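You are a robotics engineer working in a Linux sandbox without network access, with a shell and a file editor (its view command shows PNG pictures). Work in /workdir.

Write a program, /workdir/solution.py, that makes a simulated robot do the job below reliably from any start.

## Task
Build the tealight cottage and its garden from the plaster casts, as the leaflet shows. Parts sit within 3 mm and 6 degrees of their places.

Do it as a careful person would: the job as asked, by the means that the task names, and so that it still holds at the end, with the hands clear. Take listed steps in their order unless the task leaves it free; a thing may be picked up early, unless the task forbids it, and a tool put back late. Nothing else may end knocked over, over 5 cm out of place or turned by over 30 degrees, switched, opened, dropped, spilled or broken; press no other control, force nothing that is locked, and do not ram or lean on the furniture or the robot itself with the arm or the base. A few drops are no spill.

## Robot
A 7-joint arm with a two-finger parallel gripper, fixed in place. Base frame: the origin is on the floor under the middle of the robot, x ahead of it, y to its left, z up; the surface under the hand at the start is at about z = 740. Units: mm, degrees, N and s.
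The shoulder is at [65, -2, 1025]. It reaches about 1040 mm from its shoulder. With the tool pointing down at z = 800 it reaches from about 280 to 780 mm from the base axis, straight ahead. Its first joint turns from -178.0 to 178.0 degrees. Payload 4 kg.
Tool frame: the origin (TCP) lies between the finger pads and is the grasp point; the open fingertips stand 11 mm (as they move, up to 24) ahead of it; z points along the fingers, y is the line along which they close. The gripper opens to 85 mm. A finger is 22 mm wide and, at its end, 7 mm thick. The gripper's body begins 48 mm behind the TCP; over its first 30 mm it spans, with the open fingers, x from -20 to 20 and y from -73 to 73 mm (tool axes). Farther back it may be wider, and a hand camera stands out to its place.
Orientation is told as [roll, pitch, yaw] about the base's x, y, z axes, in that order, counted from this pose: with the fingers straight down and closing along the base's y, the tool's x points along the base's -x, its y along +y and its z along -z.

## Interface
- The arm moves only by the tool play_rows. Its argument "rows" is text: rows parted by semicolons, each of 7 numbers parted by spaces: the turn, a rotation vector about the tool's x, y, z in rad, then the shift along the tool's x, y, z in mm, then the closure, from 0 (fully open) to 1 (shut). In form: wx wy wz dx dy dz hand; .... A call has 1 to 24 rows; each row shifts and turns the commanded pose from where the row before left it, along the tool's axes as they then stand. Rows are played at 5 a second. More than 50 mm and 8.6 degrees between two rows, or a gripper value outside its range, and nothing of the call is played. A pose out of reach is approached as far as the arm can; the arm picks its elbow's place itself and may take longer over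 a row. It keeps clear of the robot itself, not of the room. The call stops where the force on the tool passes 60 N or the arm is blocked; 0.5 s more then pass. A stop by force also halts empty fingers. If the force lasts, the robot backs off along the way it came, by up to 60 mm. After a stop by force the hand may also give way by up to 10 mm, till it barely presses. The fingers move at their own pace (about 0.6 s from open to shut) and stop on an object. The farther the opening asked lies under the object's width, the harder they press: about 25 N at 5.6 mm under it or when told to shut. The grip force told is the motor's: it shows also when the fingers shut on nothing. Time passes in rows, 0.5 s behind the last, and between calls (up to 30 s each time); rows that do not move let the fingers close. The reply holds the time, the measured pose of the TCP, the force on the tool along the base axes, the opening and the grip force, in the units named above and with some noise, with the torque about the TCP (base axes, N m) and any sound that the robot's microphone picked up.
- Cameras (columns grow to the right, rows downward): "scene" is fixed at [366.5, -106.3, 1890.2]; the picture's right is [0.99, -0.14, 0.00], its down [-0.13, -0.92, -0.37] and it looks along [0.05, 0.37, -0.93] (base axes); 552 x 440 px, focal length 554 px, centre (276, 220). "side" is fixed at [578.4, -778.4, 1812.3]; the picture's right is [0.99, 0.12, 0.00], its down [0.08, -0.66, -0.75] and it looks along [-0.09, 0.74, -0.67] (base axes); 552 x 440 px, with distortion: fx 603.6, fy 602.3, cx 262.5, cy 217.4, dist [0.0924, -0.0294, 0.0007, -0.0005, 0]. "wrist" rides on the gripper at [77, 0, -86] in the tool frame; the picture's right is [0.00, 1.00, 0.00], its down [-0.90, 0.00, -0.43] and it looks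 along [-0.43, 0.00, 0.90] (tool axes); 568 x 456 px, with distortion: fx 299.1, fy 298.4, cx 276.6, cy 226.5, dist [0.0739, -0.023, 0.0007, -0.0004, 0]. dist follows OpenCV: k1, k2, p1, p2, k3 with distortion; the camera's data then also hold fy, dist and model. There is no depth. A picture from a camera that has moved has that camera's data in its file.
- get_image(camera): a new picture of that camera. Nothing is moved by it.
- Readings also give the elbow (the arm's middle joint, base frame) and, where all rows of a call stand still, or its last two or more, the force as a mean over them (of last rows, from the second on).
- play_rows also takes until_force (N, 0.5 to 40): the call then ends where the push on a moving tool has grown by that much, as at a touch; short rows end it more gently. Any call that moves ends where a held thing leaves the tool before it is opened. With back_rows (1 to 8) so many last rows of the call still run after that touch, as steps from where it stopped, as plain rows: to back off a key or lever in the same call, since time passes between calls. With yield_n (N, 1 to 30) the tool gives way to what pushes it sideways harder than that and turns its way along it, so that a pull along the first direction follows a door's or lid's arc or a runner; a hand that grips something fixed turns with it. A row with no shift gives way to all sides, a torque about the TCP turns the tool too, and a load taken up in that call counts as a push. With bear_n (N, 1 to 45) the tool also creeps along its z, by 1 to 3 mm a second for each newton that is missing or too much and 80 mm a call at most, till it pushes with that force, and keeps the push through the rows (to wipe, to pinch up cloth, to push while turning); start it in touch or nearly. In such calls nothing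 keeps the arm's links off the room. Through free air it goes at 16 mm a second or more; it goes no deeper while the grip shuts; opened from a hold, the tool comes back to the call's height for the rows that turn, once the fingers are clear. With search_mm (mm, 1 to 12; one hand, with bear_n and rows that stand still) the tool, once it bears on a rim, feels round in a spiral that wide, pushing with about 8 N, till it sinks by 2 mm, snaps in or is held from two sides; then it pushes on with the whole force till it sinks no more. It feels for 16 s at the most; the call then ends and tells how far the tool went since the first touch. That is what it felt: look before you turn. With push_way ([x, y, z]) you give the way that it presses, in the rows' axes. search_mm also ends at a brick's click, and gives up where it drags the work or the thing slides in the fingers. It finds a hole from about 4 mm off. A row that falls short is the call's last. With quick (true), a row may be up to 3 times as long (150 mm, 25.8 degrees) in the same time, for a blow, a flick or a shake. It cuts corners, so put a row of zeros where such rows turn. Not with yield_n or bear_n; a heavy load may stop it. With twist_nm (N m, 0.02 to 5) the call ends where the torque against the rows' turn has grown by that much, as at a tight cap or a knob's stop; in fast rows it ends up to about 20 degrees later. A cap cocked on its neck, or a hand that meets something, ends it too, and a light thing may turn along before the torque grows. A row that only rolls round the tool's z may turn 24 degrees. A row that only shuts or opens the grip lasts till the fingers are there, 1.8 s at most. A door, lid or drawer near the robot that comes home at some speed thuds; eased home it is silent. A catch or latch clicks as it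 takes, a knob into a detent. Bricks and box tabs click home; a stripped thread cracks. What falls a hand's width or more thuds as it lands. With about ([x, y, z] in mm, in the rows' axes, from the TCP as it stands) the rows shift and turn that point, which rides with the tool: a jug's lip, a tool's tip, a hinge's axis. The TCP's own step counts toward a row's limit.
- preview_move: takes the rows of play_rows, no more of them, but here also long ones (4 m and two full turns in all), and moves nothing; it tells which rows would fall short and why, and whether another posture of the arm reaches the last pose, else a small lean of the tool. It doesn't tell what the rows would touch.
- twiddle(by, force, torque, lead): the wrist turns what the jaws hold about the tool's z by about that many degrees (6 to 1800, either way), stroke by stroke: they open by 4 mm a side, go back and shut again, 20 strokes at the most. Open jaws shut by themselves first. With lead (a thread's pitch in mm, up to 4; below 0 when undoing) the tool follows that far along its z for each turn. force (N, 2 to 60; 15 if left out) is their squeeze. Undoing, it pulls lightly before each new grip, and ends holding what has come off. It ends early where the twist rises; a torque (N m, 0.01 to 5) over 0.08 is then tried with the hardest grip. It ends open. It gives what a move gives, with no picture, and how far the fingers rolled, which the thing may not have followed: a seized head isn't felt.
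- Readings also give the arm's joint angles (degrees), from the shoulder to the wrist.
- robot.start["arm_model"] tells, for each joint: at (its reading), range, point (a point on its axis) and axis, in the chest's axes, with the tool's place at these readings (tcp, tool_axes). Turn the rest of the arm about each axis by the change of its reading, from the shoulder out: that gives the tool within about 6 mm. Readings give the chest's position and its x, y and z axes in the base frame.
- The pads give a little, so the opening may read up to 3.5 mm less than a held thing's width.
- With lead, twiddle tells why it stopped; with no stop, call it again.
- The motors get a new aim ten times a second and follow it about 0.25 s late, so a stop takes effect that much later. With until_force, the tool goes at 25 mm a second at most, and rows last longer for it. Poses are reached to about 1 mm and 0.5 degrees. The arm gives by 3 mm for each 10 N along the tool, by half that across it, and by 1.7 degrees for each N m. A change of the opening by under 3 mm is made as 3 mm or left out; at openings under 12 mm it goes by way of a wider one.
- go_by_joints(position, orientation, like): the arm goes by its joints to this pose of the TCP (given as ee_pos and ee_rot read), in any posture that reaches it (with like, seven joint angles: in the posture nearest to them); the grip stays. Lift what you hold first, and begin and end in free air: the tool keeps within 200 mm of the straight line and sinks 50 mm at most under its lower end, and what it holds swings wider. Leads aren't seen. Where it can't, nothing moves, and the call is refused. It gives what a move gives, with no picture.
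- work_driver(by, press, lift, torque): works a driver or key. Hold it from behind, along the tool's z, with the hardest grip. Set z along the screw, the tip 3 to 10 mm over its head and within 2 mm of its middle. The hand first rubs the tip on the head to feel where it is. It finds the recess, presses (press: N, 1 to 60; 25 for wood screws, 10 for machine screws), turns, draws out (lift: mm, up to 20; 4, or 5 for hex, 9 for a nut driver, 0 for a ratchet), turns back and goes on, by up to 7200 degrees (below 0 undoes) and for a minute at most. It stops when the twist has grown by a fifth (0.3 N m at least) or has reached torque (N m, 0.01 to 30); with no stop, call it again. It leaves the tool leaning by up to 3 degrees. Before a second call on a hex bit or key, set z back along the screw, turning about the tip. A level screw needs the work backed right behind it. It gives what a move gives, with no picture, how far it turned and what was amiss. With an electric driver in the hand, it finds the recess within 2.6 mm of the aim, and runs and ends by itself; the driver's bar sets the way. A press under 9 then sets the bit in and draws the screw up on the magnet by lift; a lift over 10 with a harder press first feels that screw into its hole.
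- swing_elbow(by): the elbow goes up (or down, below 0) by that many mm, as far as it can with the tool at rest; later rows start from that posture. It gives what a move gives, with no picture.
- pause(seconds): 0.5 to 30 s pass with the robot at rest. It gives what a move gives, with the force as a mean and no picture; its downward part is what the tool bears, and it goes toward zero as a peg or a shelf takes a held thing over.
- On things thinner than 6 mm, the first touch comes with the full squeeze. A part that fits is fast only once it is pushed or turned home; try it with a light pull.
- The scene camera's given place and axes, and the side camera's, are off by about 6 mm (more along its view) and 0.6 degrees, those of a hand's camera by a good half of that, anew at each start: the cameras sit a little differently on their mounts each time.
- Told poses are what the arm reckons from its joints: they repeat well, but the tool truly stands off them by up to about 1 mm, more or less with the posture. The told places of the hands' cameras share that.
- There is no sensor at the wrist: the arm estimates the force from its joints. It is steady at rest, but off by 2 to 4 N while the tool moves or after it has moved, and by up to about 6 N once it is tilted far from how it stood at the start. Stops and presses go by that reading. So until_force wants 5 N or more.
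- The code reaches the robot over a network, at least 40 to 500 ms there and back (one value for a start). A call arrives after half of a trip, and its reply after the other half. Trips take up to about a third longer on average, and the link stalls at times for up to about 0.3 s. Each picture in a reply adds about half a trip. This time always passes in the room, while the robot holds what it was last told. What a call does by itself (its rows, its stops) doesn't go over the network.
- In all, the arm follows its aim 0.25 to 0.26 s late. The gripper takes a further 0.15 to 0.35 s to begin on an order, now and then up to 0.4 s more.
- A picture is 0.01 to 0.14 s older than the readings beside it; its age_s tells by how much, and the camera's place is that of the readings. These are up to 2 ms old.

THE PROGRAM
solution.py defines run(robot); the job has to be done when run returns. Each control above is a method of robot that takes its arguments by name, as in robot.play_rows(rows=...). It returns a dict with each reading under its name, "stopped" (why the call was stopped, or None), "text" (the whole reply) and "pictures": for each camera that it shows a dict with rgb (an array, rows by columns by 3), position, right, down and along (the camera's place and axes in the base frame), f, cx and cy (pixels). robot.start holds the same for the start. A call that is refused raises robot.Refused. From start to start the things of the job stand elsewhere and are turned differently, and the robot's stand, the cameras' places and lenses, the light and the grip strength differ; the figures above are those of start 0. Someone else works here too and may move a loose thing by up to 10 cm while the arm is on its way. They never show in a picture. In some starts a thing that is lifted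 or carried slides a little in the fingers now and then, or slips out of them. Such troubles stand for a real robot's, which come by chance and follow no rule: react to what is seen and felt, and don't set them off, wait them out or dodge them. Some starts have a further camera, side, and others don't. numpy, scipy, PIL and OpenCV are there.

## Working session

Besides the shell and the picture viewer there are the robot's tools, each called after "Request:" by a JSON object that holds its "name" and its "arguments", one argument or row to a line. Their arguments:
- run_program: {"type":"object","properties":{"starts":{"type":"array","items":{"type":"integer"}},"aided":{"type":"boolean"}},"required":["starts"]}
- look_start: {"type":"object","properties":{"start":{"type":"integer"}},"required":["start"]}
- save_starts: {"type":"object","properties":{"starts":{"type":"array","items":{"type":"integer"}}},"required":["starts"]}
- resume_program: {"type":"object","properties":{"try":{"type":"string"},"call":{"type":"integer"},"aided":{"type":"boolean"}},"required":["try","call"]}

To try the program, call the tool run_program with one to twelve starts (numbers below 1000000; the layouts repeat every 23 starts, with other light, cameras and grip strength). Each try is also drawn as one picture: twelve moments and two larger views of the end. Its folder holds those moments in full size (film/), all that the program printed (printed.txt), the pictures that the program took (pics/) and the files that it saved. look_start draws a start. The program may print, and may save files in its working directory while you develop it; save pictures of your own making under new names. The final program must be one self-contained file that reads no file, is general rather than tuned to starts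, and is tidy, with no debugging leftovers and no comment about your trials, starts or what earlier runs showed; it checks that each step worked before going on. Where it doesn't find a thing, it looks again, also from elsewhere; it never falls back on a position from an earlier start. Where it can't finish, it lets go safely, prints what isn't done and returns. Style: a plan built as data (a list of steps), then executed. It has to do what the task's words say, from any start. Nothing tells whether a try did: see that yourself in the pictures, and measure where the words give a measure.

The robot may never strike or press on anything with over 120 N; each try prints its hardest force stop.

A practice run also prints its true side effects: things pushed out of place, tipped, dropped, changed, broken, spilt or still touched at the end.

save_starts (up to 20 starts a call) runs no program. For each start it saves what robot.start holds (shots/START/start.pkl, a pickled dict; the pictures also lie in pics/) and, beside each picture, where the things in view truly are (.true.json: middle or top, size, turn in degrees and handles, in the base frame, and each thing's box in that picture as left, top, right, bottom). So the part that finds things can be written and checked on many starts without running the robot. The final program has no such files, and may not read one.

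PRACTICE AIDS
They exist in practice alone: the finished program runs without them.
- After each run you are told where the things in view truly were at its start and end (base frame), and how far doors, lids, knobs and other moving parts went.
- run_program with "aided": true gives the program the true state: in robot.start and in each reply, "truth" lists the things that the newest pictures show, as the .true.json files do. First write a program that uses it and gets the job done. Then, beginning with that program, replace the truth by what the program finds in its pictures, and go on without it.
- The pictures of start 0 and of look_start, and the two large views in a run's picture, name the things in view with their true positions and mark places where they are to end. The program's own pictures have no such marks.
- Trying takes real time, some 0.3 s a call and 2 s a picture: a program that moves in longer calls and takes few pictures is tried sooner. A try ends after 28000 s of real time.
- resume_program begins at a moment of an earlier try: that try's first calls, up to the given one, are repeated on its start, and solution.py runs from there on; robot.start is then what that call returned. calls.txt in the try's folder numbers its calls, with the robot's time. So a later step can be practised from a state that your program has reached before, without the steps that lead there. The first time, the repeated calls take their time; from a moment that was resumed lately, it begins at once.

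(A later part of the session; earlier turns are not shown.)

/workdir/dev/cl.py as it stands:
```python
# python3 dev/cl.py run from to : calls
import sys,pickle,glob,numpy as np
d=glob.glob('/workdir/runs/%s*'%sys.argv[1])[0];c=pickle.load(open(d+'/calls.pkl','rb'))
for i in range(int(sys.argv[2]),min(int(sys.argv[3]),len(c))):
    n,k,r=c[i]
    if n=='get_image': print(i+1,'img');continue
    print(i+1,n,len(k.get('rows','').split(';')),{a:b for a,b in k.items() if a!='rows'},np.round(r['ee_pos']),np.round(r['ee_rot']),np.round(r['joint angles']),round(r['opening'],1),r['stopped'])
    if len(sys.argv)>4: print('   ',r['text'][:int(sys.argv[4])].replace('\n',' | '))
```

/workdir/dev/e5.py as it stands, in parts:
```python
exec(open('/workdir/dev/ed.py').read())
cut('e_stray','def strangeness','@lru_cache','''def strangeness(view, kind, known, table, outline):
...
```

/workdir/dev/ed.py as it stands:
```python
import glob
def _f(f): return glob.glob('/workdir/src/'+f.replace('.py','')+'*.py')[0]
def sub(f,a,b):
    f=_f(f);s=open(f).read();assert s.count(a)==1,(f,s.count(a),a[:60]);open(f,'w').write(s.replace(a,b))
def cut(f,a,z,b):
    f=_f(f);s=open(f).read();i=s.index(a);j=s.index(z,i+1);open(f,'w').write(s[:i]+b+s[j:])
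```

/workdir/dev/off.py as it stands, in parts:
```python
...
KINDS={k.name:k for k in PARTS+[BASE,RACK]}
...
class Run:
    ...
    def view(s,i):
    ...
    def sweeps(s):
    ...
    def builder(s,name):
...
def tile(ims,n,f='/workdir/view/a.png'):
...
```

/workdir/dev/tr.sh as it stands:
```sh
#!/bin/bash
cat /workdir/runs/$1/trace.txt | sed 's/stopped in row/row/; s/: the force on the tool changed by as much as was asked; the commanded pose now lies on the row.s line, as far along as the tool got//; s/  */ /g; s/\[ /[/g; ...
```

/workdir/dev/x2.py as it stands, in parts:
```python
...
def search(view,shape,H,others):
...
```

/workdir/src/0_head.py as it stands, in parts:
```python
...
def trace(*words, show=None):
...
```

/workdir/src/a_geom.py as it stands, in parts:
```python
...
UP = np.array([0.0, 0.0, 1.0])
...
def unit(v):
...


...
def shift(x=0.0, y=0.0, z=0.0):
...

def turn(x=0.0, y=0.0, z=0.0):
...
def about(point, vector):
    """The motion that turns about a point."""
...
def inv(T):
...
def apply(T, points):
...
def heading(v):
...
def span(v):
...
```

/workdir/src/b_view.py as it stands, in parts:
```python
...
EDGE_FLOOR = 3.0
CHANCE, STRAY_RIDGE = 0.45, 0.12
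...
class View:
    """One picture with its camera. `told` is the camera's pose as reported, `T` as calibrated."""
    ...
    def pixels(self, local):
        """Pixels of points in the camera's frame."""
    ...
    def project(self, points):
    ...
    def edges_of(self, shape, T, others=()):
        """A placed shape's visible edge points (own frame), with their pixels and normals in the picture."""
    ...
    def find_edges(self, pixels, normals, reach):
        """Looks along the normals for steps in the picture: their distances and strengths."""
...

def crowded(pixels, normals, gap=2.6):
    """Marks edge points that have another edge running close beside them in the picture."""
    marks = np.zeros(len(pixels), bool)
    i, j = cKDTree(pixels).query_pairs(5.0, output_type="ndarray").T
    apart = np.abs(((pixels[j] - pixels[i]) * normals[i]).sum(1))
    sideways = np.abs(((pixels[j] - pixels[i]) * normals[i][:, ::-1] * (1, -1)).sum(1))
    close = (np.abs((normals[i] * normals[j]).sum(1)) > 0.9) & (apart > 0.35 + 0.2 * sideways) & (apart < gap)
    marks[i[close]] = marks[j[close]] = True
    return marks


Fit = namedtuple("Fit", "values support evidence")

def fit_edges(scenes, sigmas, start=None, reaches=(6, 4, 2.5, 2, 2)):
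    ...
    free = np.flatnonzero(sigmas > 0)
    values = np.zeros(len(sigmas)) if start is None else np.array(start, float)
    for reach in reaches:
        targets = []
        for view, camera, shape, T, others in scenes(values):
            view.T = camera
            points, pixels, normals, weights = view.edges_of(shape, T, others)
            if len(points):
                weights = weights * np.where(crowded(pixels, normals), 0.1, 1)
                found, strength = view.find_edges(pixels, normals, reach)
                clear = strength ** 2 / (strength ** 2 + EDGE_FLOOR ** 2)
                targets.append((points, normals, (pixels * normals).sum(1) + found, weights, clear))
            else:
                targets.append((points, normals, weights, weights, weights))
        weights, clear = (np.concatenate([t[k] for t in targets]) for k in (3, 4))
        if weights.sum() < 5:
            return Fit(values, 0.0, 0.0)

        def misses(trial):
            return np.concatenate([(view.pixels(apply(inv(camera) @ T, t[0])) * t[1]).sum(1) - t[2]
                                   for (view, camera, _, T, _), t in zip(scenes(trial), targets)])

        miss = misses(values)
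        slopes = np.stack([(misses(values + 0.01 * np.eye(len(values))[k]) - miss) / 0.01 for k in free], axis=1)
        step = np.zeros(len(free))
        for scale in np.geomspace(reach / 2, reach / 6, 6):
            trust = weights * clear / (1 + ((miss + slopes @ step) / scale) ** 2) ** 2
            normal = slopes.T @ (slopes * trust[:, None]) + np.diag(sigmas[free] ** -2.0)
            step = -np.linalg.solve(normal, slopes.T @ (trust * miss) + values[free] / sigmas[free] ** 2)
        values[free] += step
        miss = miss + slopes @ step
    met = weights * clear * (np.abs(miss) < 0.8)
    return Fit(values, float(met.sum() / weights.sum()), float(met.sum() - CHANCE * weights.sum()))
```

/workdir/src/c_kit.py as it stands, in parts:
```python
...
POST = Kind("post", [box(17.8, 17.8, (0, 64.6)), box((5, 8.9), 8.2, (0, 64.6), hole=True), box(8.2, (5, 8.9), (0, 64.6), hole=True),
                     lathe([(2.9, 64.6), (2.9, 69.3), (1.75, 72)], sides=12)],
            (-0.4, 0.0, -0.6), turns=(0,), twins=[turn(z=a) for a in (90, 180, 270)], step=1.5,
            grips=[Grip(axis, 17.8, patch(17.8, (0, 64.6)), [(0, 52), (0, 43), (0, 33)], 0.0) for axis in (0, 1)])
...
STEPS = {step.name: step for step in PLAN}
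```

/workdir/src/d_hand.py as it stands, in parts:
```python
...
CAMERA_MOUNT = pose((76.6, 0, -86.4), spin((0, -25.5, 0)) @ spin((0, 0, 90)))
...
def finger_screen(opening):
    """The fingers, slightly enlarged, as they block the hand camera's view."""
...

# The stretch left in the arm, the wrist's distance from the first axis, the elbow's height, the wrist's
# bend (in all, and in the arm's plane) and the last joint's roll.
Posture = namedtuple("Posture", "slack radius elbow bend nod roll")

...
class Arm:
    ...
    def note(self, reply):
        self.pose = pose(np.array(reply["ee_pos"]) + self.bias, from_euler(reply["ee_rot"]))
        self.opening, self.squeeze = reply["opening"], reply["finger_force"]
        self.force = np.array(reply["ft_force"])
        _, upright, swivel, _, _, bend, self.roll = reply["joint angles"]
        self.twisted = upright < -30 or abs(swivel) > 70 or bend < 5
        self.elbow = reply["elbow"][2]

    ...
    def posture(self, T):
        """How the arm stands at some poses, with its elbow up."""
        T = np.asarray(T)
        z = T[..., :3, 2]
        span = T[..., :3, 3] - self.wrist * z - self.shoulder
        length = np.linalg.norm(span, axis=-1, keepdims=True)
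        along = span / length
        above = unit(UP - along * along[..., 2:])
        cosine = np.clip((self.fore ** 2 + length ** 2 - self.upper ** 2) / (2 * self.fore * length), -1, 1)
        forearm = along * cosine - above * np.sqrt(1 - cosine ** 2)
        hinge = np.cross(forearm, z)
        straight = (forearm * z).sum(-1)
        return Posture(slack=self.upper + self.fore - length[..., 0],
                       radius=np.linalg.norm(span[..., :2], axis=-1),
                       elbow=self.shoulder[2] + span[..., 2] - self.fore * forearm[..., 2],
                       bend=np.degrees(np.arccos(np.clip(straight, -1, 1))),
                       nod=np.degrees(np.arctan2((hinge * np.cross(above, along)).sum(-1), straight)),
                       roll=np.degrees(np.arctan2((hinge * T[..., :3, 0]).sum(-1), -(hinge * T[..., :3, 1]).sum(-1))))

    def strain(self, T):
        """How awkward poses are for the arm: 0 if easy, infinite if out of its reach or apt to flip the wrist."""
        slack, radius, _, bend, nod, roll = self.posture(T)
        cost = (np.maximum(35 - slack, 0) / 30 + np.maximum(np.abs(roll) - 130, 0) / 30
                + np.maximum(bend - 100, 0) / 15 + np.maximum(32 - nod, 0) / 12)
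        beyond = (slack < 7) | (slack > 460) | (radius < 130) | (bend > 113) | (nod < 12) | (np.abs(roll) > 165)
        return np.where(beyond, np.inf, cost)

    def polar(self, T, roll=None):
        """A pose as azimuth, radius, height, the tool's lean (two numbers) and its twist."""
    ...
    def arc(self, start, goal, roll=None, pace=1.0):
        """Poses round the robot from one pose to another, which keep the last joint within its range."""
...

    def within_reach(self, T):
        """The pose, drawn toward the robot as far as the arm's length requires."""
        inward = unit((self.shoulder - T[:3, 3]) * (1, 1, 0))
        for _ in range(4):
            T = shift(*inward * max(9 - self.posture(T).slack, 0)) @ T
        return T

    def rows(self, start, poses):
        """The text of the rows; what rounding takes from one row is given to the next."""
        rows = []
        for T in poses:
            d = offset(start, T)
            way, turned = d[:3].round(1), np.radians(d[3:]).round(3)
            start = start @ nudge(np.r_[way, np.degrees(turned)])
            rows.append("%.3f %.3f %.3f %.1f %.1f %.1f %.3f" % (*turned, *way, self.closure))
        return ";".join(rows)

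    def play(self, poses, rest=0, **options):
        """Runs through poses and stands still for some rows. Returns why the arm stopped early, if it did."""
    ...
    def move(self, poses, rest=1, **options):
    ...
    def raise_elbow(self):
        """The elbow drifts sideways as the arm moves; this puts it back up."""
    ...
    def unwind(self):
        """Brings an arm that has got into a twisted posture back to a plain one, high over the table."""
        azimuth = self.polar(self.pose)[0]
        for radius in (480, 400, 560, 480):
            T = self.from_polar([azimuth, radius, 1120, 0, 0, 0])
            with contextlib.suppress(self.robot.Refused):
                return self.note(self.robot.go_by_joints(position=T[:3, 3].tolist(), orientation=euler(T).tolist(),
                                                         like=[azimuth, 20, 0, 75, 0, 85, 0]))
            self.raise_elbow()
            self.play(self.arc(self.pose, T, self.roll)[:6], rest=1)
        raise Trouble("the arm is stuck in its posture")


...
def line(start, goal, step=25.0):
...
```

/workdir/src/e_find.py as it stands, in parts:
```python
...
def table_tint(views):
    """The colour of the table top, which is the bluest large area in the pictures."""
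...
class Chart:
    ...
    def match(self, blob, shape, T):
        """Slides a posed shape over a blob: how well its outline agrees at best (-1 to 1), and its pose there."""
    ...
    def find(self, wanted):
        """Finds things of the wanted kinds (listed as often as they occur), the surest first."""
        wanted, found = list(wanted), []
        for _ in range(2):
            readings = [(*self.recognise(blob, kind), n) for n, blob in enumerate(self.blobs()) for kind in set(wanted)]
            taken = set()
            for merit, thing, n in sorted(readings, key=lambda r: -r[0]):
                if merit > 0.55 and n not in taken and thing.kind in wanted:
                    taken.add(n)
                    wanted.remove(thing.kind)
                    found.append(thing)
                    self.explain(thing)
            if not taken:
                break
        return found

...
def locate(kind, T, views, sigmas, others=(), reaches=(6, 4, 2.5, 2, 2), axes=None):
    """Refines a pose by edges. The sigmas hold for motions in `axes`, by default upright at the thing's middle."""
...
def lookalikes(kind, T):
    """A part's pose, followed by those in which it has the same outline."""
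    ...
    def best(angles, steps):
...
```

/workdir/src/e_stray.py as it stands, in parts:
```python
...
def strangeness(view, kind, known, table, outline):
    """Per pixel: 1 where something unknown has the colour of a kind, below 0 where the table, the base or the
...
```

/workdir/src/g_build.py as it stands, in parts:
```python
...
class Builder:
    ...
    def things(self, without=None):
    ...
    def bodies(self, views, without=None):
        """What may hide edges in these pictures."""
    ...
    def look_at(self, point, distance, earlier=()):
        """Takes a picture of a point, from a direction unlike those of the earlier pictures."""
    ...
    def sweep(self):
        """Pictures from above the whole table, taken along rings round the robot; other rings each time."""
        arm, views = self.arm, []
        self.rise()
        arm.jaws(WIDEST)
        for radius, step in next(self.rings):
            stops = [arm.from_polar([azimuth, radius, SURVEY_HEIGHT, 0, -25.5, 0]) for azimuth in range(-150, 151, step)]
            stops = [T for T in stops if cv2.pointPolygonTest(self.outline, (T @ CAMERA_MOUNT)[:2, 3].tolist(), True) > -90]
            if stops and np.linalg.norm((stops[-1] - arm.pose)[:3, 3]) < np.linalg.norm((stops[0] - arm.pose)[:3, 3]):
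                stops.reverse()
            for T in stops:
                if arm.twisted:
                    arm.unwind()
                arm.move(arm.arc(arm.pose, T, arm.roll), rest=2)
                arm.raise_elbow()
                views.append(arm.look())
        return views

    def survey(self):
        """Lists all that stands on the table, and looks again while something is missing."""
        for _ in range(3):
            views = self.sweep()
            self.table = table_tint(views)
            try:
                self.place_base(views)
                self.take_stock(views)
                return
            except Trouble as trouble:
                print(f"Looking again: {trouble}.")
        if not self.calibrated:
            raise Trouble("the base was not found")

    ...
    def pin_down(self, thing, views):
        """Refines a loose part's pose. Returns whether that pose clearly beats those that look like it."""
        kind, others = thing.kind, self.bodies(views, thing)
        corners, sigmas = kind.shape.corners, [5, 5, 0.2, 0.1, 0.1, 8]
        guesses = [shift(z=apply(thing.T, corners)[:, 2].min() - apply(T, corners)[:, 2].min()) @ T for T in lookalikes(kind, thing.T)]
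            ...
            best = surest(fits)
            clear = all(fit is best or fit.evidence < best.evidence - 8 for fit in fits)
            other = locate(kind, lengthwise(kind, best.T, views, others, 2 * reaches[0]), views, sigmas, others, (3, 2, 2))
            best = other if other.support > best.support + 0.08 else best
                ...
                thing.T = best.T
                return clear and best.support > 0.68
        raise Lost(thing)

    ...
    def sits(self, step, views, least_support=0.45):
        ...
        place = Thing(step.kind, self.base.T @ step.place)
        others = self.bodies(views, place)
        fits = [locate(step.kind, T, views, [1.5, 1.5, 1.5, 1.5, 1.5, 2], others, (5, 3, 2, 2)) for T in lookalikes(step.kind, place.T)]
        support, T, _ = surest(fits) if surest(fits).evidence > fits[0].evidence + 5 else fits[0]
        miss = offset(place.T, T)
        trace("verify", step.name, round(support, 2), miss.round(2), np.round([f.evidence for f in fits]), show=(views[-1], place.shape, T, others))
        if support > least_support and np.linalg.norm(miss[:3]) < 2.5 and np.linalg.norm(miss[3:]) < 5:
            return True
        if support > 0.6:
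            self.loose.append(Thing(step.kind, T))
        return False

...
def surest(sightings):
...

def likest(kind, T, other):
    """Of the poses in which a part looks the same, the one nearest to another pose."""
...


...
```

```bash
cd /workdir && grep -h "TROUBLE" runs/032_start10[0345]/trace.txt | cut -c1-100; for r in 100 104; do for n in $(grep "fell short" runs/032_start$r/trace.txt | sed 's/.*@//'); do echo == $r $n; python3 dev/cl.py 032_start$r $((n-5)) $n 0 | grep -v '^ *$' | cut -c1-150; done; done
```

```text
TROUBLE dropped T0 @102
TROUBLE dropped T1 @421
TROUBLE dropped T2 @708
TROUBLE no grasp suits it T3 @741
TROUBLE the arm stopped: fell short T4 @808
TROUBLE dropped T0 @197
TROUBLE dropped T1 @381
TROUBLE no grasp suits it T2 @422
TROUBLE dropped T3 @852
TROUBLE dropped T0 @297
TROUBLE the arm stopped: fell short T1 @315
TROUBLE dropped T2 @634
TROUBLE dropped T3 @801
TROUBLE the arm stopped: fell short T4 @820
TROUBLE the fingers did not close on it as expected T5 @916
TROUBLE dropped T0 @285
TROUBLE dropped T1 @499
TROUBLE dropped T2 @750
TROUBLE the fir is not where it was T3 @938
== 100 808
804 play_rows 1 {} [261. 358. 781.] [  -0.  -53. -115.] [ 64.  72.   4.  53.  -1. 107.   4.] 56.0 None
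805 play_rows 8 {} [261. 359. 811.] [  -0.  -53. -115.] [ 64.  70.   4.  54.  -1. 109.   4.] 56.0 None
806 img
807 play_rows 19 {} [261. 359. 902.] [  -0.  -52. -115.] [ 62.  62.  -1.  53.   3. 118.   2.] 56.0 None
808 play_rows 8 {} [267. 361. 909.] [  -3.  -51. -113.] [ 61.  61.  -2.  53.   3. 117.   4.] 56.0 None
== 104 315
311 img
312 play_rows 10 {} [ 100.  377. 1050.] [  0.  26. -96.] [ 74.  -6.  -9. 118.  -2.  43.   3.] 85.1 None
313 img
314 play_rows 10 {} [ -46.  364. 1049.] [  1.  26. -74.] [ 82.  -6. -22. 117.  -4.  43.   4.] 85.1 None
315 play_rows 5 {} [ -45.  364. 1049.] [  0.  26. -74.] [ 82.  -6. -21. 117.  -4.  43.   4.] 85.1 None
== 104 820
816 img
817 play_rows 10 {} [ 100.  377. 1050.] [  0.  26. -96.] [ 43.  -7. -36. 117.  -9.  44.  10.] 84.8 None
818 img
819 play_rows 10 {} [ -46.  364. 1050.] [  0.  26. -74.] [ 84.  -6. -20. 117.  -4.  43.   5.] 84.8 None
820 play_rows 5 {} [ -45.  364. 1049.] [  0.  26. -74.] [ 84.  -6. -20. 117.  -4.  43.   5.] 84.8 None
```

```bash
cd /workdir && python3 - <<'EOF'
exec(open('/workdir/dev/off.py').read())
R=Run('032_start102');ims=[]
for k in (28,29,37):
    vi,px,_,T=R.shows[k];v=R.view(vi);c=v.project(apply(T,(0,0,50)));z=4
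    im=cv2.warpAffine(v.rgb[:,:,::-1],np.float32([[z,0,160-z*c[0]],[0,z,200-z*c[1]]]),(320,400),flags=cv2.INTER_CUBIC);im=((im/255.)**0.55*255).astype('uint8')
    ims.append(im.copy())
    for u in (px-c)*z+(160,200): cv2.circle(im,(int(u[0]*16),int(u[1]*16)),12,(0,0,255),-1,cv2.LINE_AA,4)
    if k==28: ims.append(im)
tile(ims,4)
import re
M=[]
for f in sorted(glob.glob('runs/0[23]*/trace.txt')):
    for l in open(f):
        m=re.search(r'(pin post|verify .* post) ([\d.]+) .*?\[ *(-?\d+)\. +(-?\d+)\. +(-?\d+)\. +(-?\d+)\.\]',l)
        if m and f>'runs/025':
            e=np.array(m.groups()[2:],float);s=np.sort(e)
            M.append((m.group(1)[0],s[-1]-s[-2] if m.group(1)[0]=='p' else e[0]-e[1:].max(),s[-1]))
for t in 'pv':
    a=np.array([m[1] for m in M if m[0]==t]);print(t,len(a),np.percentile(a,[1,5,10,25,50,75]))
EOF
```

```text
p 309 [ 0.  1.  4.  9. 13. 24.]
v 136 [ 0.7  4.   7.   9.  10.  11. ]
```

View /workdir/view/a.png

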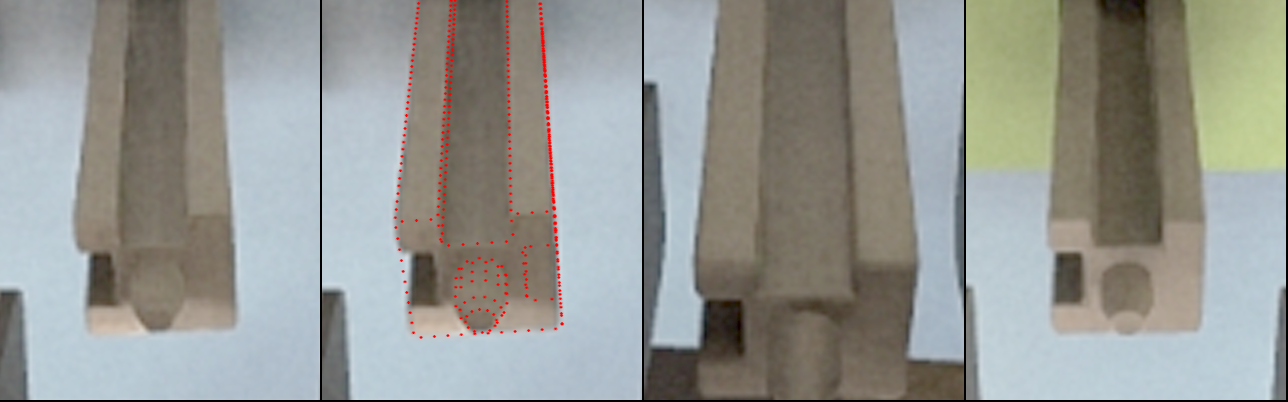

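```bash
cd /workdir && cat > /tmp/e7.py <<'EOF'
exec(open('/workdir/dev/ed.py').read())
cut('b_view','def crowded','Fit = named','''def neighbours(pixels, normals):
    """Pairs of edge points that run the same way close to each other, and how far apart across and along."""
    i, j = cKDTree(pixels).query_pairs(6.0, output_type="ndarray").T
    alike = np.abs((normals[i] * normals[j]).sum(1)) > 0.9
    i, j = np.r_[i[alike], j[alike]], np.r_[j[alike], i[alike]]
    between = pixels[j] - pixels[i]
    return i, j, np.abs((between * normals[i]).sum(1)), np.abs((between * normals[i][:, ::-1] * (1, -1)).sum(1))


def crowded(pixels, normals):
    """Marks edge points that have another edge running close beside them in the picture."""
    i, _, across, along = neighbours(pixels, normals)
    return np.bincount(i, (across > 0.35 + 0.2 * along) & (across < 2.6) & (np.hypot(across, along) < 5), len(pixels)) > 0


def shares(pixels, normals, weights):
    """The weights, shared out where several edges fall on one line in the picture."""
    i, j, across, along = neighbours(pixels, normals)
    load = (weights + np.bincount(i, weights[j] * (1 - along / 6) * (across < 1.5), len(pixels))) / 2
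    return weights / np.maximum(load, 1)


''')
EOF
cp src/b_view.py /tmp/b_view_old.py; python3 /tmp/e7.py; cat > dev/posts.py <<'EOF'
exec(open('/workdir/dev/off.py').read())
import re
C=[]
for f in sorted(glob.glob('/workdir/runs/0[23]*/trace.txt')):
    if f<'/workdir/runs/025' or '031' in f: continue
    R=Run(os.path.dirname(f));pins=[];step=None
    for l in open(f):
        if l.startswith('STEP'): step=' '.join(l.split()[1:-1]);pins=[]
        m=re.match(r'\[(\d+)/(\d+)\] (pin post|between|verify .* post)',l)
        if not m or 'post' not in step: continue
        k,vi=int(m[1]),int(m[2]);T=R.shows[k][3];bad='start102' in f and step=='back right post'
        if m[3][0]=='p': pins.append((vi,T));continue
        others=[(t[0],t[1]) for t in R.saves[step]['loose']+[R.saves[step]['base'],R.saves[step]['rack']] if t and np.linalg.norm((t[1]-T)[:3,3])>12]
        others+=[(STEPS[n].kind.name,R.saves[step]['base'][1]@P) for n,P in R.saves[step]['built'].items()]
        if bad: T=T@turn(z=-90)
        for typ,v in [('p',p[0]) for p in pins if np.linalg.norm((p[1]-T)[:3,3])<4]*(m[3][0]=='b')+[(m[3][0],vi)]:
            V=R.view(v);c=V.project(apply(T,(0,0,36)))
            C.append((R.d[-12:],step,typ,R.log[v],R.K,R.corr,T,others))
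        pins=[]
pickle.dump(C,open('/workdir/dev/posts.pkl','wb'));print(len(C),Counter(c[2] for c in C))
EOF
python3 dev/posts.py; cat > dev/posts2.py <<'EOF'
exec(open('/workdir/dev/off.py').read())
C=pickle.load(open('/workdir/dev/posts.pkl','rb'));part=int(sys.argv[1]);out=[]
for name,step,typ,(_,rgb,told,op),K,corr,T,others in C[part::2]:
    v=View(dict(K,rgb=cv2.imdecode(rgb,1),position=told[:3,3],right=told[:3,0],down=told[:3,1],along=told[:3,2]),corr);v.tool=told@inv(CAMERA_MOUNT);v.screens=[(finger_screen(int(round(op))),v.tool)]
    O=[(KINDS[n].shape,P) for n,P in others if np.linalg.norm((P-T)[:2,3])<200]
    fits=[surest(locate(POST,A@turn(z=y),[v],[2,2,0.2,0.1,0.1,4],O,(4,2.5,2)) for y in (0,)) for A in lookalikes(POST,T)]
    row=[]
    for P in [f.T for f in fits]+[A for j in range(4) for A in np.roll(lookalikes(POST,fits[j].T),j,axis=0)]:
        pts,px,nm,w=v.edges_of(POST.shape,P,O)
        if not len(pts): row.append(None);continue
        found,st=v.find_edges(px,nm,2);row.append((pts,px,nm,w,found,st))
    out.append((name,step,typ,[f.evidence for f in fits],[f.support for f in fits],row))
pickle.dump(out,open('/tmp/posts_%d.pkl'%part,'wb'))
EOF
export OMP_NUM_THREADS=1 OPENBLAS_NUM_THREADS=1; time (python3 dev/posts2.py 0 & python3 dev/posts2.py 1; wait)
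```

```text
701 Counter({'p': 345, 'b': 188, 'v': 168})
real	0m40.589s
user	1m19.527s
sys	0m0.775s
```

```bash
cd /workdir && cat > dev/posts3.py <<'EOF'
exec(open('/workdir/dev/off.py').read())
D=sum((pickle.load(open('/tmp/posts_%d.pkl'%i,'rb')) for i in (0,1)),[])
def ev(r,mode):
    if r is None: return 0
    pts,px,nm,w,found,st=r;cr=crowded(px,nm);clear=st**2/(st**2+EDGE_FLOOR**2);met=clear*(np.abs(found)<0.8)
    if 's' in mode: w=shares(px,nm,w)
    if 'c' in mode: w=w*np.where(cr,0.1,1)
    if 't' in mode: w=w*np.where(pts[:,2]>64,1,0.25)
    if 'T' in mode: w=w*(pts[:,2]>64)
    return (w*(met-CHANCE)).sum()
for same in (0,1):
  for mode in ('c','s','sc','sct','st','T'):
    res={}
    for name,step,typ,E,S,row in D:
        e=np.array([ev(r,mode) for r in row[:4]])
        if same: j=int(np.argmax(e));e=np.array([ev(r,mode) for r in row[4+4*j:8+4*j]])
        res.setdefault(typ,[]).append(e[0]-e[1:].max())
    print(same,mode.ljust(4),*['%s min %s med %.0f |'%(t,np.sort(res[t])[[0,1,2,len(res[t])//10]].round(1),np.median(res[t])) for t in 'pbv'])
EOF
python3 dev/posts3.py
```

```text
0 c    p min [-25.9 -25.6 -23.5   3.5] med 10 | b min [-47.8 -11.4 -11.2   6.2] med 12 | v min [-46.6  -8.   -3.9   6.4] med 9 |
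0 s    p min [-27.6  -9.9  -9.8   6.9] med 11 | b min [-36.2 -12.5  -9.7   7.5] med 13 | v min [-36.9 -10.8   3.6   7.4] med 11 |
0 sc   p min [-21.9  -9.3  -8.    3.6] med 10 | b min [-31.  -11.9  -9.6   5.5] med 12 | v min [-31.   -7.6   2.4   6.1] med 9 |
0 sct  p min [-13.  -10.1  -8.4   3.7] med 7 | b min [-16.1 -10.6  -5.7   2.5] med 7 | v min [-18.6  -8.2   1.1   4. ] med 8 |
0 st   p min [-16.6 -10.3  -9.3   5.3] med 9 | b min [-18.1 -10.6  -6.1   4.4] med 8 | v min [-21.8 -10.1   2.5   5. ] med 8 |
0 T    p min [-14.5 -10.5  -9.6   2.9] med 7 | b min [-12.2 -11.4  -9.7   1.2] med 5 | v min [-18.3 -10.2   0.8   3.4] med 7 |
1 c    p min [-23.6 -11.   -8.3   3.3] med 10 | b min [-49.3 -11.9 -11.8   8.1] med 12 | v min [-45.7  -7.7   3.5   7.1] med 10 |
1 s    p min [-27.9 -11.3 -10.6   7.5] med 11 | b min [-37.9 -12.7 -10.1   8.7] med 13 | v min [-35.8 -10.5   4.7   8.3] med 11 |
1 sc   p min [-21.9 -10.4  -8.7   5. ] med 10 | b min [-32.5 -11.9 -10.    7.1] med 12 | v min [-30.   -7.3   3.6   6.8] med 9 |
1 sct  p min [-13.  -10.1  -8.6   4. ] med 7 | b min [-16.5 -10.3  -5.8   3.4] med 7 | v min [-17.3  -8.1   2.1   4.5] med 7 |
1 st   p min [-16.9 -10.5  -9.5   5.8] med 9 | b min [-18.6 -10.5  -6.2   5. ] med 8 | v min [-20.4 -10.    3.4   6.1] med 9 |
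1 T    p min [-15.1 -10.8 -10.6   3.2] med 7 | b min [-12.3  -9.7  -5.6   2.2] med 5 | v min [-16.8 -10.    1.8   3.9] med 7 |
```

```bash
cd /workdir && cat >> dev/posts3.py <<'EOF'
print()
for name,step,typ,E,S,row in D:
    e=np.array([ev(r,'s') for r in row[:4]]);c=np.array([ev(r,'c') for r in row[:4]])
    if e[0]-e[1:].max()<3 or c[0]-c[1:].max()<-3: print(name,step,typ,e.round(),c.round(),np.round(S,2))
EOF
sed -i 's/^for same in (0,1):/for same in ():/' dev/posts3.py; python3 dev/posts3.py
```

```text
/025_start10 back right post p [31.  9.  2. 24.] [32. 15. 41. 58.] [0.75 0.57 0.66 0.78]
s/025_start8 back left post b [41. 51. 37. 28.] [42. 53. 40. 28.] [0.77 0.79 0.71 0.66]
/027_start10 back left post p [36. 14.  8. 29.] [36. 19. 29. 62.] [0.79 0.59 0.6  0.76]
/028_start19 back left post v [50. 33. 26. 45.] [41. 30. 25. 45.] [0.78 0.76 0.72 0.77]
/028_start23 back left post b [69. 11. 11. 70.] [88. 14. 14. 89.] [0.74 0.57 0.57 0.74]
/030_start23 back left post p [37. 38. 18. 26.] [55. 34. 19. 27.] [0.73 0.7  0.62 0.68]
032_start100 back right post p [41. 42. 17. 25.] [38. 39. 21. 27.] [0.8  0.79 0.6  0.64]
032_start100 back left post p [35. 29.  9. 10.] [38. 45.  7. 11.] [0.65 0.68 0.51 0.53]
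032_start102 back right post p [38. 55. 66. 48.] [37. 50. 60. 46.] [0.75 0.77 0.86 0.83]
032_start102 back right post v [32. 57. 69. 44.] [30. 69. 77. 41.] [0.74 0.82 0.87 0.84]
032_start103 front left post p [42. 16. 28. 52.] [65. 46. 32. 49.] [0.87 0.71 0.7  0.92]
032_start103 back left post p [40. 27. 24. 39.] [31. 22. 21. 34.] [0.87 0.84 0.79 0.86]
032_start103 back left post p [76. 42. 42. 76.] [109.  44.  44. 109.] [0.97 0.94 0.94 0.97]
032_start107 back right post p [88. 88. 44. 44.] [130. 130.  48.  48.] [0.95 0.95 0.91 0.91]
032_start107 back right post p [90. 90. 44. 44.] [132. 132.  48.  48.] [0.96 0.96 0.9  0.9 ]
032_start107 back left post p [98. 98. 48. 48.] [142. 142.  51.  51.] [0.98 0.98 0.91 0.91]
s/025_start7 back right post p [34. 32.  8. 13.] [33. 33. 14. 15.] [0.8  0.75 0.56 0.57]
s/025_start8 back left post p [37. 47. 35. 24.] [34. 42. 31. 23.] [0.83 0.81 0.72 0.7 ]
s/025_start8 back left post v [29. 40. 26. 16.] [29. 37. 24. 16.] [0.82 0.83 0.69 0.64]
/027_start17 back left post p [34. 12.  5. 32.] [23. 11. 10. 25.] [0.73 0.56 0.54 0.71]
/028_start23 back right post p [53. 49. 26. 30.] [37. 42. 28. 27.] [0.88 0.84 0.68 0.69]
/028_start23 back left post p [90. 49. 49. 90.] [124.  49.  49. 124.] [0.92 0.91 0.91 0.92]
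/028_start23 back left post p [95. 47. 47. 95.] [138.  49.  49. 138.] [0.97 0.9  0.9  0.97]
/030_start23 back right post p [53. 49. 27. 29.] [38. 45. 31. 27.] [0.89 0.84 0.68 0.68]
032_start100 back left post p [68. 76. 22. 28.] [53. 47. 24. 31.] [0.76 0.74 0.64 0.68]
032_start100 back left post b [60. 57. 25. 24.] [36. 36. 22. 25.] [0.65 0.64 0.58 0.62]
032_start102 back right post b [51. 77. 87. 61.] [48. 87. 96. 57.] [0.76 0.82 0.86 0.82]
032_start103 front left post b [43. 15. 29. 56.] [42. 11. 26. 54.] [0.74 0.51 0.58 0.82]
032_start103 back left post p [61. 44. 44. 61.] [82. 47. 47. 82.] [0.83 0.97 0.97 0.83]
032_start103 back left post b [83. 36. 36. 83.] [109.  37.  37. 109.] [0.95 0.85 0.85 0.95]
032_start107 back right post b [83. 83. 31. 32.] [102. 102.  32.  33.] [0.82 0.82 0.72 0.72]
032_start107 back left post p [63. 60. 33. 33.] [91. 87. 34. 34.] [0.82 0.8  0.75 0.71]
032_start107 back left post p [89. 89. 47. 47.] [129. 129.  51.  51.] [0.93 0.93 0.92 0.92]
032_start107 back left post b [61. 61. 32. 32.] [81. 81. 31. 31.] [0.74 0.74 0.72 0.72]
```

```bash
cd /workdir && cat > /tmp/e8.py <<'EOF'
exec(open('/workdir/dev/ed.py').read())
cut('b_view','def neighbours','Fit = named','''def reweighted(pixels, normals, weights):
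    """Two sets of weights for edge points: those for measuring are low where another edge runs close by,
    and those for counting evidence are shared out where several edges fall on one line."""
    i, j = cKDTree(pixels).query_pairs(6.0, output_type="ndarray").T
    alike = np.abs((normals[i] * normals[j]).sum(1)) > 0.9
    i, j = np.r_[i[alike], j[alike]], np.r_[j[alike], i[alike]]
    across, along = (np.abs(((pixels[j] - pixels[i]) * way).sum(1)) for way in (normals[i], normals[i][:, ::-1] * (1, -1)))
    crowded = np.bincount(i, (across > 0.35 + 0.2 * along) & (across < 2.6) & (np.hypot(across, along) < 5), len(pixels)) > 0
    load = (weights + np.bincount(i, weights[j] * (1 - along / 6) * (across < 1.5), len(pixels))) / 2
    return weights * np.where(crowded, 0.1, 1), weights / np.maximum(load, 1)


''')
sub('b_view','''                weights = weights * np.where(crowded(pixels, normals), 0.1, 1)
''','')
sub('b_view','''(pixels * normals).sum(1) + found, weights, clear))
            else:
                targets.append((points, normals, weights, weights, weights))
        weights, clear = (np.concatenate([t[k] for t in targets]) for k in (3, 4))''','''(pixels * normals).sum(1) + found, clear, *reweighted(pixels, normals, weights)))
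            else:
                targets.append((points, normals, *[weights] * 4))
        clear, weights, shares = (np.concatenate([t[k] for t in targets]) for k in (3, 4, 5))''')
sub('b_view','''    met = weights * clear * (np.abs(miss) < 0.8)
    return Fit(values, float(met.sum() / weights.sum()), float(met.sum() - CHANCE * weights.sum()))''','''    met = clear * (np.abs(miss) < 0.8)
    return Fit(values, float(met @ weights / weights.sum()), float((met - CHANCE) @ shares))''')
# twins
sub('g_build','''            clear = all(fit is best or fit.evidence < best.evidence - 8 for fit in fits)
''','')
sub('g_build','return clear and best.support > 0.68','return lead(fits) > 8 and best.support > 0.68')
sub('g_build','''def likest(''','''def lead(sightings):
    """By how much evidence the surest sighting beats the next."""
    return -np.diff(sorted([-np.inf] + [sighting.evidence for sighting in sightings], reverse=True))[0]


def likest(''')
sub('g_build','''        others = self.bodies(views, place)
        fits = [locate(step.kind, T, views, [1.5, 1.5, 1.5, 1.5, 1.5, 2], others, (5, 3, 2, 2)) for T in lookalikes(step.kind, place.T)]
        support, T, _ = surest(fits) if surest(fits).evidence > fits[0].evidence + 5 else fits[0]
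''','''        others = self.bodies(views, place)
        while True:
            fits = [locate(step.kind, T, views, [1.5, 1.5, 1.5, 1.5, 1.5, 2], others, (5, 3, 2, 2)) for T in lookalikes(step.kind, place.T)]
            if len(views) > 2 or surest(fits).support > 0.55 and lead(fits) > (6 if surest(fits) is fits[0] else 12):
                break
            views = views + [self.look_at(place.centre, 200, views)]
        support, T, _ = surest(fits)
''')
# arm limits
sub('d_hand','''# The stretch left in the arm, the wrist's distance from the first axis, the elbow's height, the wrist's
# bend (in all, and in the arm's plane) and the last joint's roll.
Posture = namedtuple("Posture", "slack radius elbow bend nod roll")''','''# The stretch left in the arm, the wrist's distance from the first axis and its angle from straight ahead,
# the elbow's height, the wrist's bend (in all, and in the arm's plane) and the last joint's roll.
Posture = namedtuple("Posture", "slack radius swing elbow bend nod roll")''')
sub('d_hand','''                       elbow=self''','''                       swing=np.degrees(np.abs(np.arctan2(span[..., 1], span[..., 0]))),
                       elbow=self''')
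sub('d_hand','''        slack, radius, _, bend, nod, roll = self.posture(T)
        cost = (np.maximum(35 - slack, 0) / 30 + np.maximum(np.abs(roll) - 130, 0) / 30
                + np.maximum(bend - 100, 0) / 15 + np.maximum(32 - nod, 0) / 12)
        beyond = (slack < 7) | (slack > 460) | (radius < 130) | (bend > 113) | (nod < 12) | (np.abs(roll) > 165)''','''        slack, radius, swing, _, bend, nod, roll = self.posture(T)
        cost = (np.maximum(35 - slack, 0) / 30 + np.maximum(np.abs(roll) - 130, 0) / 30 + np.maximum(swing - 92, 0) / 12
                + np.maximum(bend - 100, 0) / 15 + np.maximum(32 - nod, 0) / 12)
        beyond = (slack < 7) | (slack > 460) | (radius < 130) | (swing > 118) | (bend > 113) | (nod < 12) | (np.abs(roll) > 165)''')
cut('d_hand','    def within_reach','    def rows','''    def within_reach(self, T):
        """The pose, drawn toward the robot and tipped outward as far as the arm's length and its wrist require."""
        inward = unit((self.shoulder - T[:3, 3]) * (1, 1, 0))
        for _ in range(4):
            slack, _, _, _, bend, _, _ = self.posture(T)
            T = shift(*inward * max(9 - slack, 0)) @ about(T[:3, 3], 0.6 * max(bend - 114, 0) * np.cross(UP, inward)) @ T
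        return T

''')
sub('d_hand','''        self.twisted = upright < -30 or abs(swivel) > 70 or bend < 5
''','''        self.twisted = upright < -30 or abs(swivel) > 70 or bend < 5 or "near the robot" in (reply.get("stopped") or "")
''')
sub('d_hand','''        azimuth = self.polar(self.pose)[0]
        for radius in (480''','''        azimuth = np.clip(self.polar(self.pose)[0], -75, 75)
        for radius in (480''')
sub('g_build','for azimuth in range(-150, 151, step)]','for azimuth in range(96, -97, -step)]')
sub('g_build','''                if arm.twisted:
                    arm.unwind()
                arm.move(arm.arc(arm.pose, T, arm.roll), rest=2)
                arm.raise_elbow()
''','''                for _ in range(2):
                    if arm.twisted:
                        arm.unwind()
                    if not arm.play(arm.arc(arm.pose, T, arm.roll), rest=2):
                        break
                arm.raise_elbow()
''')
sub('g_build','''            views = self.sweep()
            self.table = table_tint(views)
            try:
''','''            try:
                views = self.sweep()
                self.table = table_tint(views)
''')
EOF
python3 /tmp/e8.py; python3 - <<'EOF'
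import pickle,glob,numpy as np
exec(open('/workdir/dev/off.py').read())
# azimuths of table & parts
import json
az=[]
for d in sorted(glob.glob('/workdir/shots/*'))[:40]:
    for f in glob.glob(d+'/pics/*scene*.true.json')+glob.glob(d+'/*scene*.true.json'):
        J=json.load(open(f));J=J if isinstance(J,list) else J.get('things',J)
        for t in J:
            p=t.get('middle') or t.get('top')
            if p: az.append((round(heading(np.array(p[:2])-(65,-2))),t.get('name')))
az.sort();print(az[:3],az[-5:])
EOF
grep -n "grasp\|pin\|TROUBLE\|stock\|found\|fallen" runs/032_start100/trace.txt | awk -F: '$1>330' | cut -c1-170 | sed -n '/right fence\|fence/,$p' | head -0; dev/tr.sh 032_start100 | awk '/STEP right fence/,/STEP left fir/' | grep -v '^miss\|^base\|^slot\|^elbow\|^fallen' | cut -c1-140
```

```text
[] []
STEP right fence @692
[221/209] pin fence 0.79 [54.] [-1. -0.1 0. -0. -0. -0.]
grasp True 2.3 56 lean 0 0 tips 0 0
[222/210] between 0.81 [0.17 -0.04 0.03 0.01 0.01 -0.12] [0.51 0.79 0.3 0.44 -0.46 0.2]
opening 56.0 15.9 [-0.2 0.7 0.9]
[223/211] hold 0.77 [1.01 0.87 0.77] [0. 0. 0.] [0.11 0.14 0.01 0.1 0.07 -0.02]
DROPPED right fence 0.34 [252. 326. 810.]
TROUBLE dropped T2 @708
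stock 2 [('fir', 718.0, 133.0, 0), ('fir', 678.0, 309.0, 0), ('fence', 460.0, 897.0, 0)]
TROUBLE no grasp suits it T3 @741
[224/244] found fence 0.81 [253.8 345.6 761.4] [0. 1. -0.02]
stock 4 [('fir', 719.0, 132.0, 0), ('fir', 679.0, 308.0, 0), ('fence', 254.0, 346.0, 91)]
[225/245] pin fence 0.84 [73.] [-0.3 0. -0.1 0. -0.4 0.]
grasp True 8.3 56 lean 51 40 tips 91 0
[226/246] between 0.82 [-0.05 -0.28 0.16 0.01 -0.2 -0.02] [-0.36 0.05 -0.26 0.19 -1.34 -0.26]
opening 56.0 15.4 [2.2 -0.3 -0.4]
[227/247] hold 0.76 [0.99 0.85 0.72] [0. 0. 0.] [-0.11 -0.04 -0.01 -0.01 0. -0.18]
TROUBLE the arm stopped: fell short T4 @808
[228/248] hold 0.84 [1.03 0.91 0.64] [0. 0. 0.] [-0.11 -0.19 -0.08 0.01 0.03 -0.26]
down [-0.56 -0.04 0.71] [-1.7 0. 0.2]
stock 7 [('fir', 718.0, 133.0, 0), ('fir', 678.0, 307.0, 0), ('fence', 166.0, 509.0, 0)]
[229/269] pin fence 0.81 [76.] [0.5 -1.1 0. 0. 0. -0.4]
grasp True 1.6 56 lean 0 0 tips 0 0
[230/270] between 0.8 [-0.15 -0.2 0. 0. -0. -0.3] [0.34 0.42 0.23 -0.4 0.03 0.12]
opening 56.0 15.6 [1. -0.7 -2.2]
[231/271] hold 0.84 [1.05 0.94 0.84] [0. 0. 0.] [0.11 0.41 0.18 0.06 0.05 -0.09]
[232/272] hold 0.87 [1.09 1. 0.8] [0. 0. 0.] [0.13 0.27 0.16 0.01 -0.03 0.05]
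[233/273] hold 0.86 [1.08 0.99 0.89] [0. 0. 0.] [0.1 0.34 0.18 0.03 0.01 -0.09]
[234/274] hold 0.85 [1.07 0.95 0.88] [0. 0. 0.] [0.1 0.41 0.19 0.04 -0.02 -0.08]
[235/275] hold 0.86 [1.08 0.96 0.88] [0. 0. 0.] [0.13 0.34 0.19 0.02 -0.05 -0.08]
pressed None [-0.6 -0.2 -0.6] [0.45 0.19 0.43] depth 7.8
[236/276] verify right fence 0.82 [0.45 -0.03 -0.05 0.43 -0.06 -0.13] [61.]
STEP left fir @895
```

```bash
cd /workdir && cat > dev/rec.sh <<'EOF'
#!/bin/bash
# recovery story of runs
for d in /workdir/runs/$1*; do b=$(basename $d); echo "== $b"; /workdir/dev/tr.sh $b | awk -v W=${2:-120} '/^STEP/{s=$0;on=0} /^(DROPPED|TROUBLE|UNSTEADY)/{on=1} on&&!/^(miss|base|slot|elbow|fallen|opening)/&&!/\] (hold|between|guide) [0-9]/{if(s)print s; s=""; if($1=="stock"){x="stock " $2; n=split($0,a,/\), \(/); for(i=1;i<=n;i++) if(a[i]!~/, 0(\)\])?$/) x=x " " a[i]; $0=x}; sub(/^\[[0-9]*\//,"["); if($1=="pressed"||$1=="down")$0=$1 " " $2; if($2=="pin")sub(/\] \[.*/,"]"); print "  " substr($0,1,W)}'; done
EOF
chmod +x dev/rec.sh; dev/rec.sh 032_start103 90; dev/rec.sh 032_start104 90 | sed -n '/right fence/,$p'; grep -h "stock" runs/032_start103/trace.txt | tail -4 | grep -o "('window wall[^)]*)"; grep -B3 "did not close" runs/032_start104/trace.txt
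```

```text
== 032_start103
STEP back left post @185
  DROPPED back left post 0.25 [536. 579. 801.]
  TROUBLE dropped T0 @197
  stock 5
  [115] found post 0.82 [493.8 545.4 748.9] [0. 1. 0.]
  stock 2 'post', 494.0, 545.0, 90)]
  [116] pin post 0.94 [133. 133. 51. 51.]
  [117] pin post 0.85 [149. 71. 71. 155.]
  [118] pin post 0.95 [263. 298. 131. 97.]
  [119] pin post 0.95 [432. 180. 146. 397.]
  grasp False 4.6 17.8 lean 30 60 tips 90 0
  [121] hold SLID 0.82 [0.82 0.83 0.75] [0. -1.2 0.] [0.04 0.1 -0.08 0.16 -0.01 -0.01]
  down [-0.39
  [123] pin post 0.9 [67. 39. 27. 55.]
  grasp True 0.2 17.8 lean 0 0 tips 0 0
  pressed None
  [130] verify back left post 0.85 [1.15 0.13 -0.01 0.07 -0.64 -0.31] [52. 25. 13. 43.]
STEP window wall @364
  DROPPED window wall 0.9 [397. 278. 828.]
  TROUBLE dropped T1 @381
  stock 2
  TROUBLE no grasp suits it T2 @422
  [180] found window wall 0.96 [398.3 277.9 783.5] [0. -0. -1.]
  blue [-0.33, -0.31, 0.12, 0.39]
  stock 3
  [181] pin window wall 0.9 [41.]
  grasp True 0.3 6.85 lean 0 0 tips 0 0
  [184] guide back left post 0.84 [0.21 0.19 -0.]
  [184] guide back right post 0.86 [-0.01 0.01 0.]
  [185] guide back left post 0.82 [0.25 0.14 -0.]
  [185] guide back right post 0.75 [0. -0.02 -0.]
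  [186] guide back left post 0.79 [0.33 0.15 -0.]
  [186] guide back right post 0.79 [-0. 0.02 0.]
  [187] guide back left post 0.79 [0.19 0.19 -0.]
  [187] guide back right post 0.96 [-0.01 0.02 0.]
  [188] guide back left post 0.82 [0.23 0.11 -0.]
  [188] guide back right post 0.73 [0. -0.02 -0.]
  pressed None
  [189] verify window wall 0.97 [-0.07 0.26 0.2 -0.14 0.23 0.] [48.]
STEP right fence @840
  DROPPED right fence 0.78 [204. 432. 831.]
  TROUBLE dropped T3 @852
  stock 2
  [313] pin fence 0.77 [52.]
  grasp True 1.9 56 lean 0 0 tips 0 0
  pressed None
  [322] verify right fence 0.74 [-0.39 -0.5 -0.26 -1.02 -0.02 -0.35] [48.]
STEP right fence @786
  DROPPED right fence 0.87 [339. 181. 771.]
  TROUBLE dropped T3 @801
  TROUBLE the arm stopped: fell short T4 @820
  [275] found fence 0.51 [355.2 177.6 761.4] [0. -1. -0.02]
  stock 4 'fence', 355.0, 178.0, 91)]
  [276] pin fence 0.73 [61.]
  grasp False 3.5 56 lean 1 1 tips 91 91
  TROUBLE the fingers did not close on it as expected T5 @916
  [297] verify right fence 0.34 [-0.09 -1.23 2.44 -0.1 0.2 0.52] [-36.]
  [301] found fence 0.67 [355.3 176.9 759.3] [-0. -1. 0.]
  stock 6 'fence', 355.0, 177.0, 90)]
  [302] pin fence 0.81 [77.]
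  grasp False 4.0 56 lean 0 1 tips 90 91
  down [0.18
  [306] pin fence 0.58 [24.]
  [306] pin fence 0.58 [24.]
  [307] pin fence 0.52 [27.]
  [307] pin fence 0.52 [25.]
  [308] pin fence 0.57 [66.]
  [308] pin fence 0.57 [67.]
  [309] pin fence 0.63 [141.]
  [310] pin fence 0.6 [146.]
  grasp False 5.9 56 lean 51 40 tips 91 0
  [312] hold SLID 0.57 [0.62 0.63 0.52] [0.4 0.9 0.] [-0.22 0.14 0.06 -0.01 -0.02 0.05]
  down [0.13
  [314] pin fence 0.82 [69.]
  grasp True 2.6 56 lean 10 10 tips 0 0
  pressed None
  [319] verify right fence 0.78 [-0.23 -0.18 0.06 0.12 -0.13 -0.32] [50.]
('window wall', 355.0, 563.0, 0)
('window wall', 972.0, 346.0, 0)
('window wall', 398.0, 278.0, 0)
grasp False 3.5 56 lean 1 1 tips 91 91
[238/277] between 0.51 [ 0.02 -0.03 -0.05 -0.   -0.37  0.01] [ 0.54  0.39 -0.97  0.8  -1.19  0.05]
opening 0.0 24.2 [-2.2  8.1 13.9]
TROUBLE the fingers did not close on it as expected T5 @916
```

```bash
cd /workdir && dev/tr.sh 032_start103 | awk '/DROPPED back left/,/found post/' | grep -v '^slot\|^elbow' | cut -c1-100; python3 - <<'EOF'
exec(open('/workdir/dev/off.py').read())
R=Run('032_start103');sw=R.sweeps();print([(s[0],s[-1]) for s in sw])
i0=sw[1][-1]+4;ims=[]
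for i in range(i0,i0+4):
    v=R.view(i);ims.append(cv2.resize(v.rgb[:,:,::-1],None,fx=0.55,fy=0.55,interpolation=cv2.INTER_AREA))
b=R.builder('T0');known=[t for t in b.things() if t.kind or t.shape.radius>150]
for i in range(i0,i0+4):
    m=strangeness(R.view(i),POST,known,b.table,b.outline);ims.append(cv2.resize(np.dstack([(m*127+128).astype('uint8')]*3),None,fx=0.55,fy=0.55,interpolation=cv2.INTER_AREA))
tile(ims,4)
EOF
```

```text
DROPPED back left post 0.25 [536. 579. 801.]
TROUBLE dropped T0 @197
base 0.96 [0.2 -0.44 0.07 0.01 -0.01 0.01]
fallen post 0.49 13 [0.99] [534.5 624.3 752.3] [-1. -0.03 0.]
fallen post 0.5 26 [0.86] [500.4 549. 751.6] [-0.58 0.82 -0.]
fallen post 0.36 -33 [0.99] [519.4 642.3 753.2] [-1. -0. 0.02]
fallen post 0.41 -26 [0.92] [566.6 588.7 759.6] [0.96 0.12 -0.24]
fallen post 0.39 -29 [0.89] [493.1 671.9 760.3] [-0.07 0.98 0.16]
fallen post 0.47 7 [0.99] [541.5 615.7 752.9] [-1. -0.02 -0.04]
fallen post 0.41 -33 [0.91] [559.8 598.2 762.1] [0.24 0.94 0.25]
fallen post 0.44 -4 [0.89] [492.9 674.2 769.7] [-0.99 0.16 0.07]
fallen post 0.39 -26 [0.9] [566.1 594. 760.8] [0.97 -0.14 -0.21]
fallen post 0.36 -86 [0.91] [558.3 597.6 770.7] [0.91 0.3 -0.28]
fallen post 0.39 -35 [0.9] [572. 582.3 752.5] [0.39 -0.92 -0.07]
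fallen post 0.41 -18 [0.9] [626.4 512.7 752.5] [-1. -0.03 -0.]
fallen post 0.41 -22 [0.32] [425.4 979.3 783.2] [0.06 -0.03 1.]
fallen post 0.34 -61 [0.34] [426.4 982.6 778.9] [0.1 -0.01 1.]
fallen post 0.41 -22 [0.32] [425.2 979. 782.] [0.08 -0.03 1.]
fallen post 0.45 0 [0.33] [424.9 979.3 779.5] [0.04 0.03 -1.]
fallen post 0.4 -16 [0.35] [426. 984.4 780.] [-0.04 0.03 1.]
fallen post 0.38 -31 [0.31] [426. 981.7 775.2] [-0.28 -0.03 -0.96]
fallen post 0.27 -64 [0.38] [421.7 986. 773.8] [0.15 -0.58 0.8]
fallen post 0.41 -27 [0.3] [425.1 978.7 792.] [0.05 -0. 1.]
fallen post 0.42 -22 [0.4] [420.2 977.4 783.2] [0.23 -0.21 0.95]
fallen post 0.4 -30 [0.37] [425.1 982.5 780.2] [-0.12 0.11 0.99]
fallen post 0.38 -41 [0.3] [424.9 982.8 777.4] [0.15 -0.07 -0.99]
fallen post 0.37 -36 [0.42] [420.1 976.4 778.5] [0.34 0.17 -0.92]
stock 5 [('window wall', 355.0, 563.0, 0), ('door wall', 325.0, 537.0, 0), ('side wall', 295.0, 511.
base 0.97 [0.36 -0.09 0.26 0.01 -0.02 -0.]
fallen post 0.82 202 [0.96] [493.8 545.4 748.6] [0.01 1. 0.]
fallen post 0.66 94 [0.93] [491.9 544.5 748.7] [-1. 0.01 0.]
fallen post 0.45 1 [0.8] [499.7 550.4 750.6] [-0.46 -0.89 0.]
fallen post 0.38 -59 [0.9] [560.2 597.3 757.2] [0.89 0.35 -0.29]
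fallen post 0.38 -36 [0.66] [501. 546.2 754.1] [-0.66 0.74 0.15]
fallen post 0.36 -74 [0.84] [557.6 601.3 755.2] [0.8 0.56 -0.21]
fallen post 0.37 -49 [0.8] [638.6 497.8 752.9] [1. -0.04 -0.]
fallen post 0.32 -88 [0.94] [500.4 665.5 758.6] [0.04 0.95 0.31]
fallen post 0.36 -79 [0.91] [558.9 601.6 770.5] [0.21 0.98 -0.05]
fallen post 0.48 18 [0.93] [560.5 593.1 767.1] [0.04 -1. 0.08]
fallen post 0.39 -38 [0.68] [554.3 601.9 752.8] [-0.85 0.5 0.15]
fallen post 0.44 -10 [0.91] [561.1 592.7 773.4] [0.98 0.04 -0.19]
[48/115] found post 0.82 [493.8 545.4 748.9] [0. 1. 0.]
[(0, 10), (67, 80), (92, 108), (134, 144), (148, 161), (293, 309)]
```

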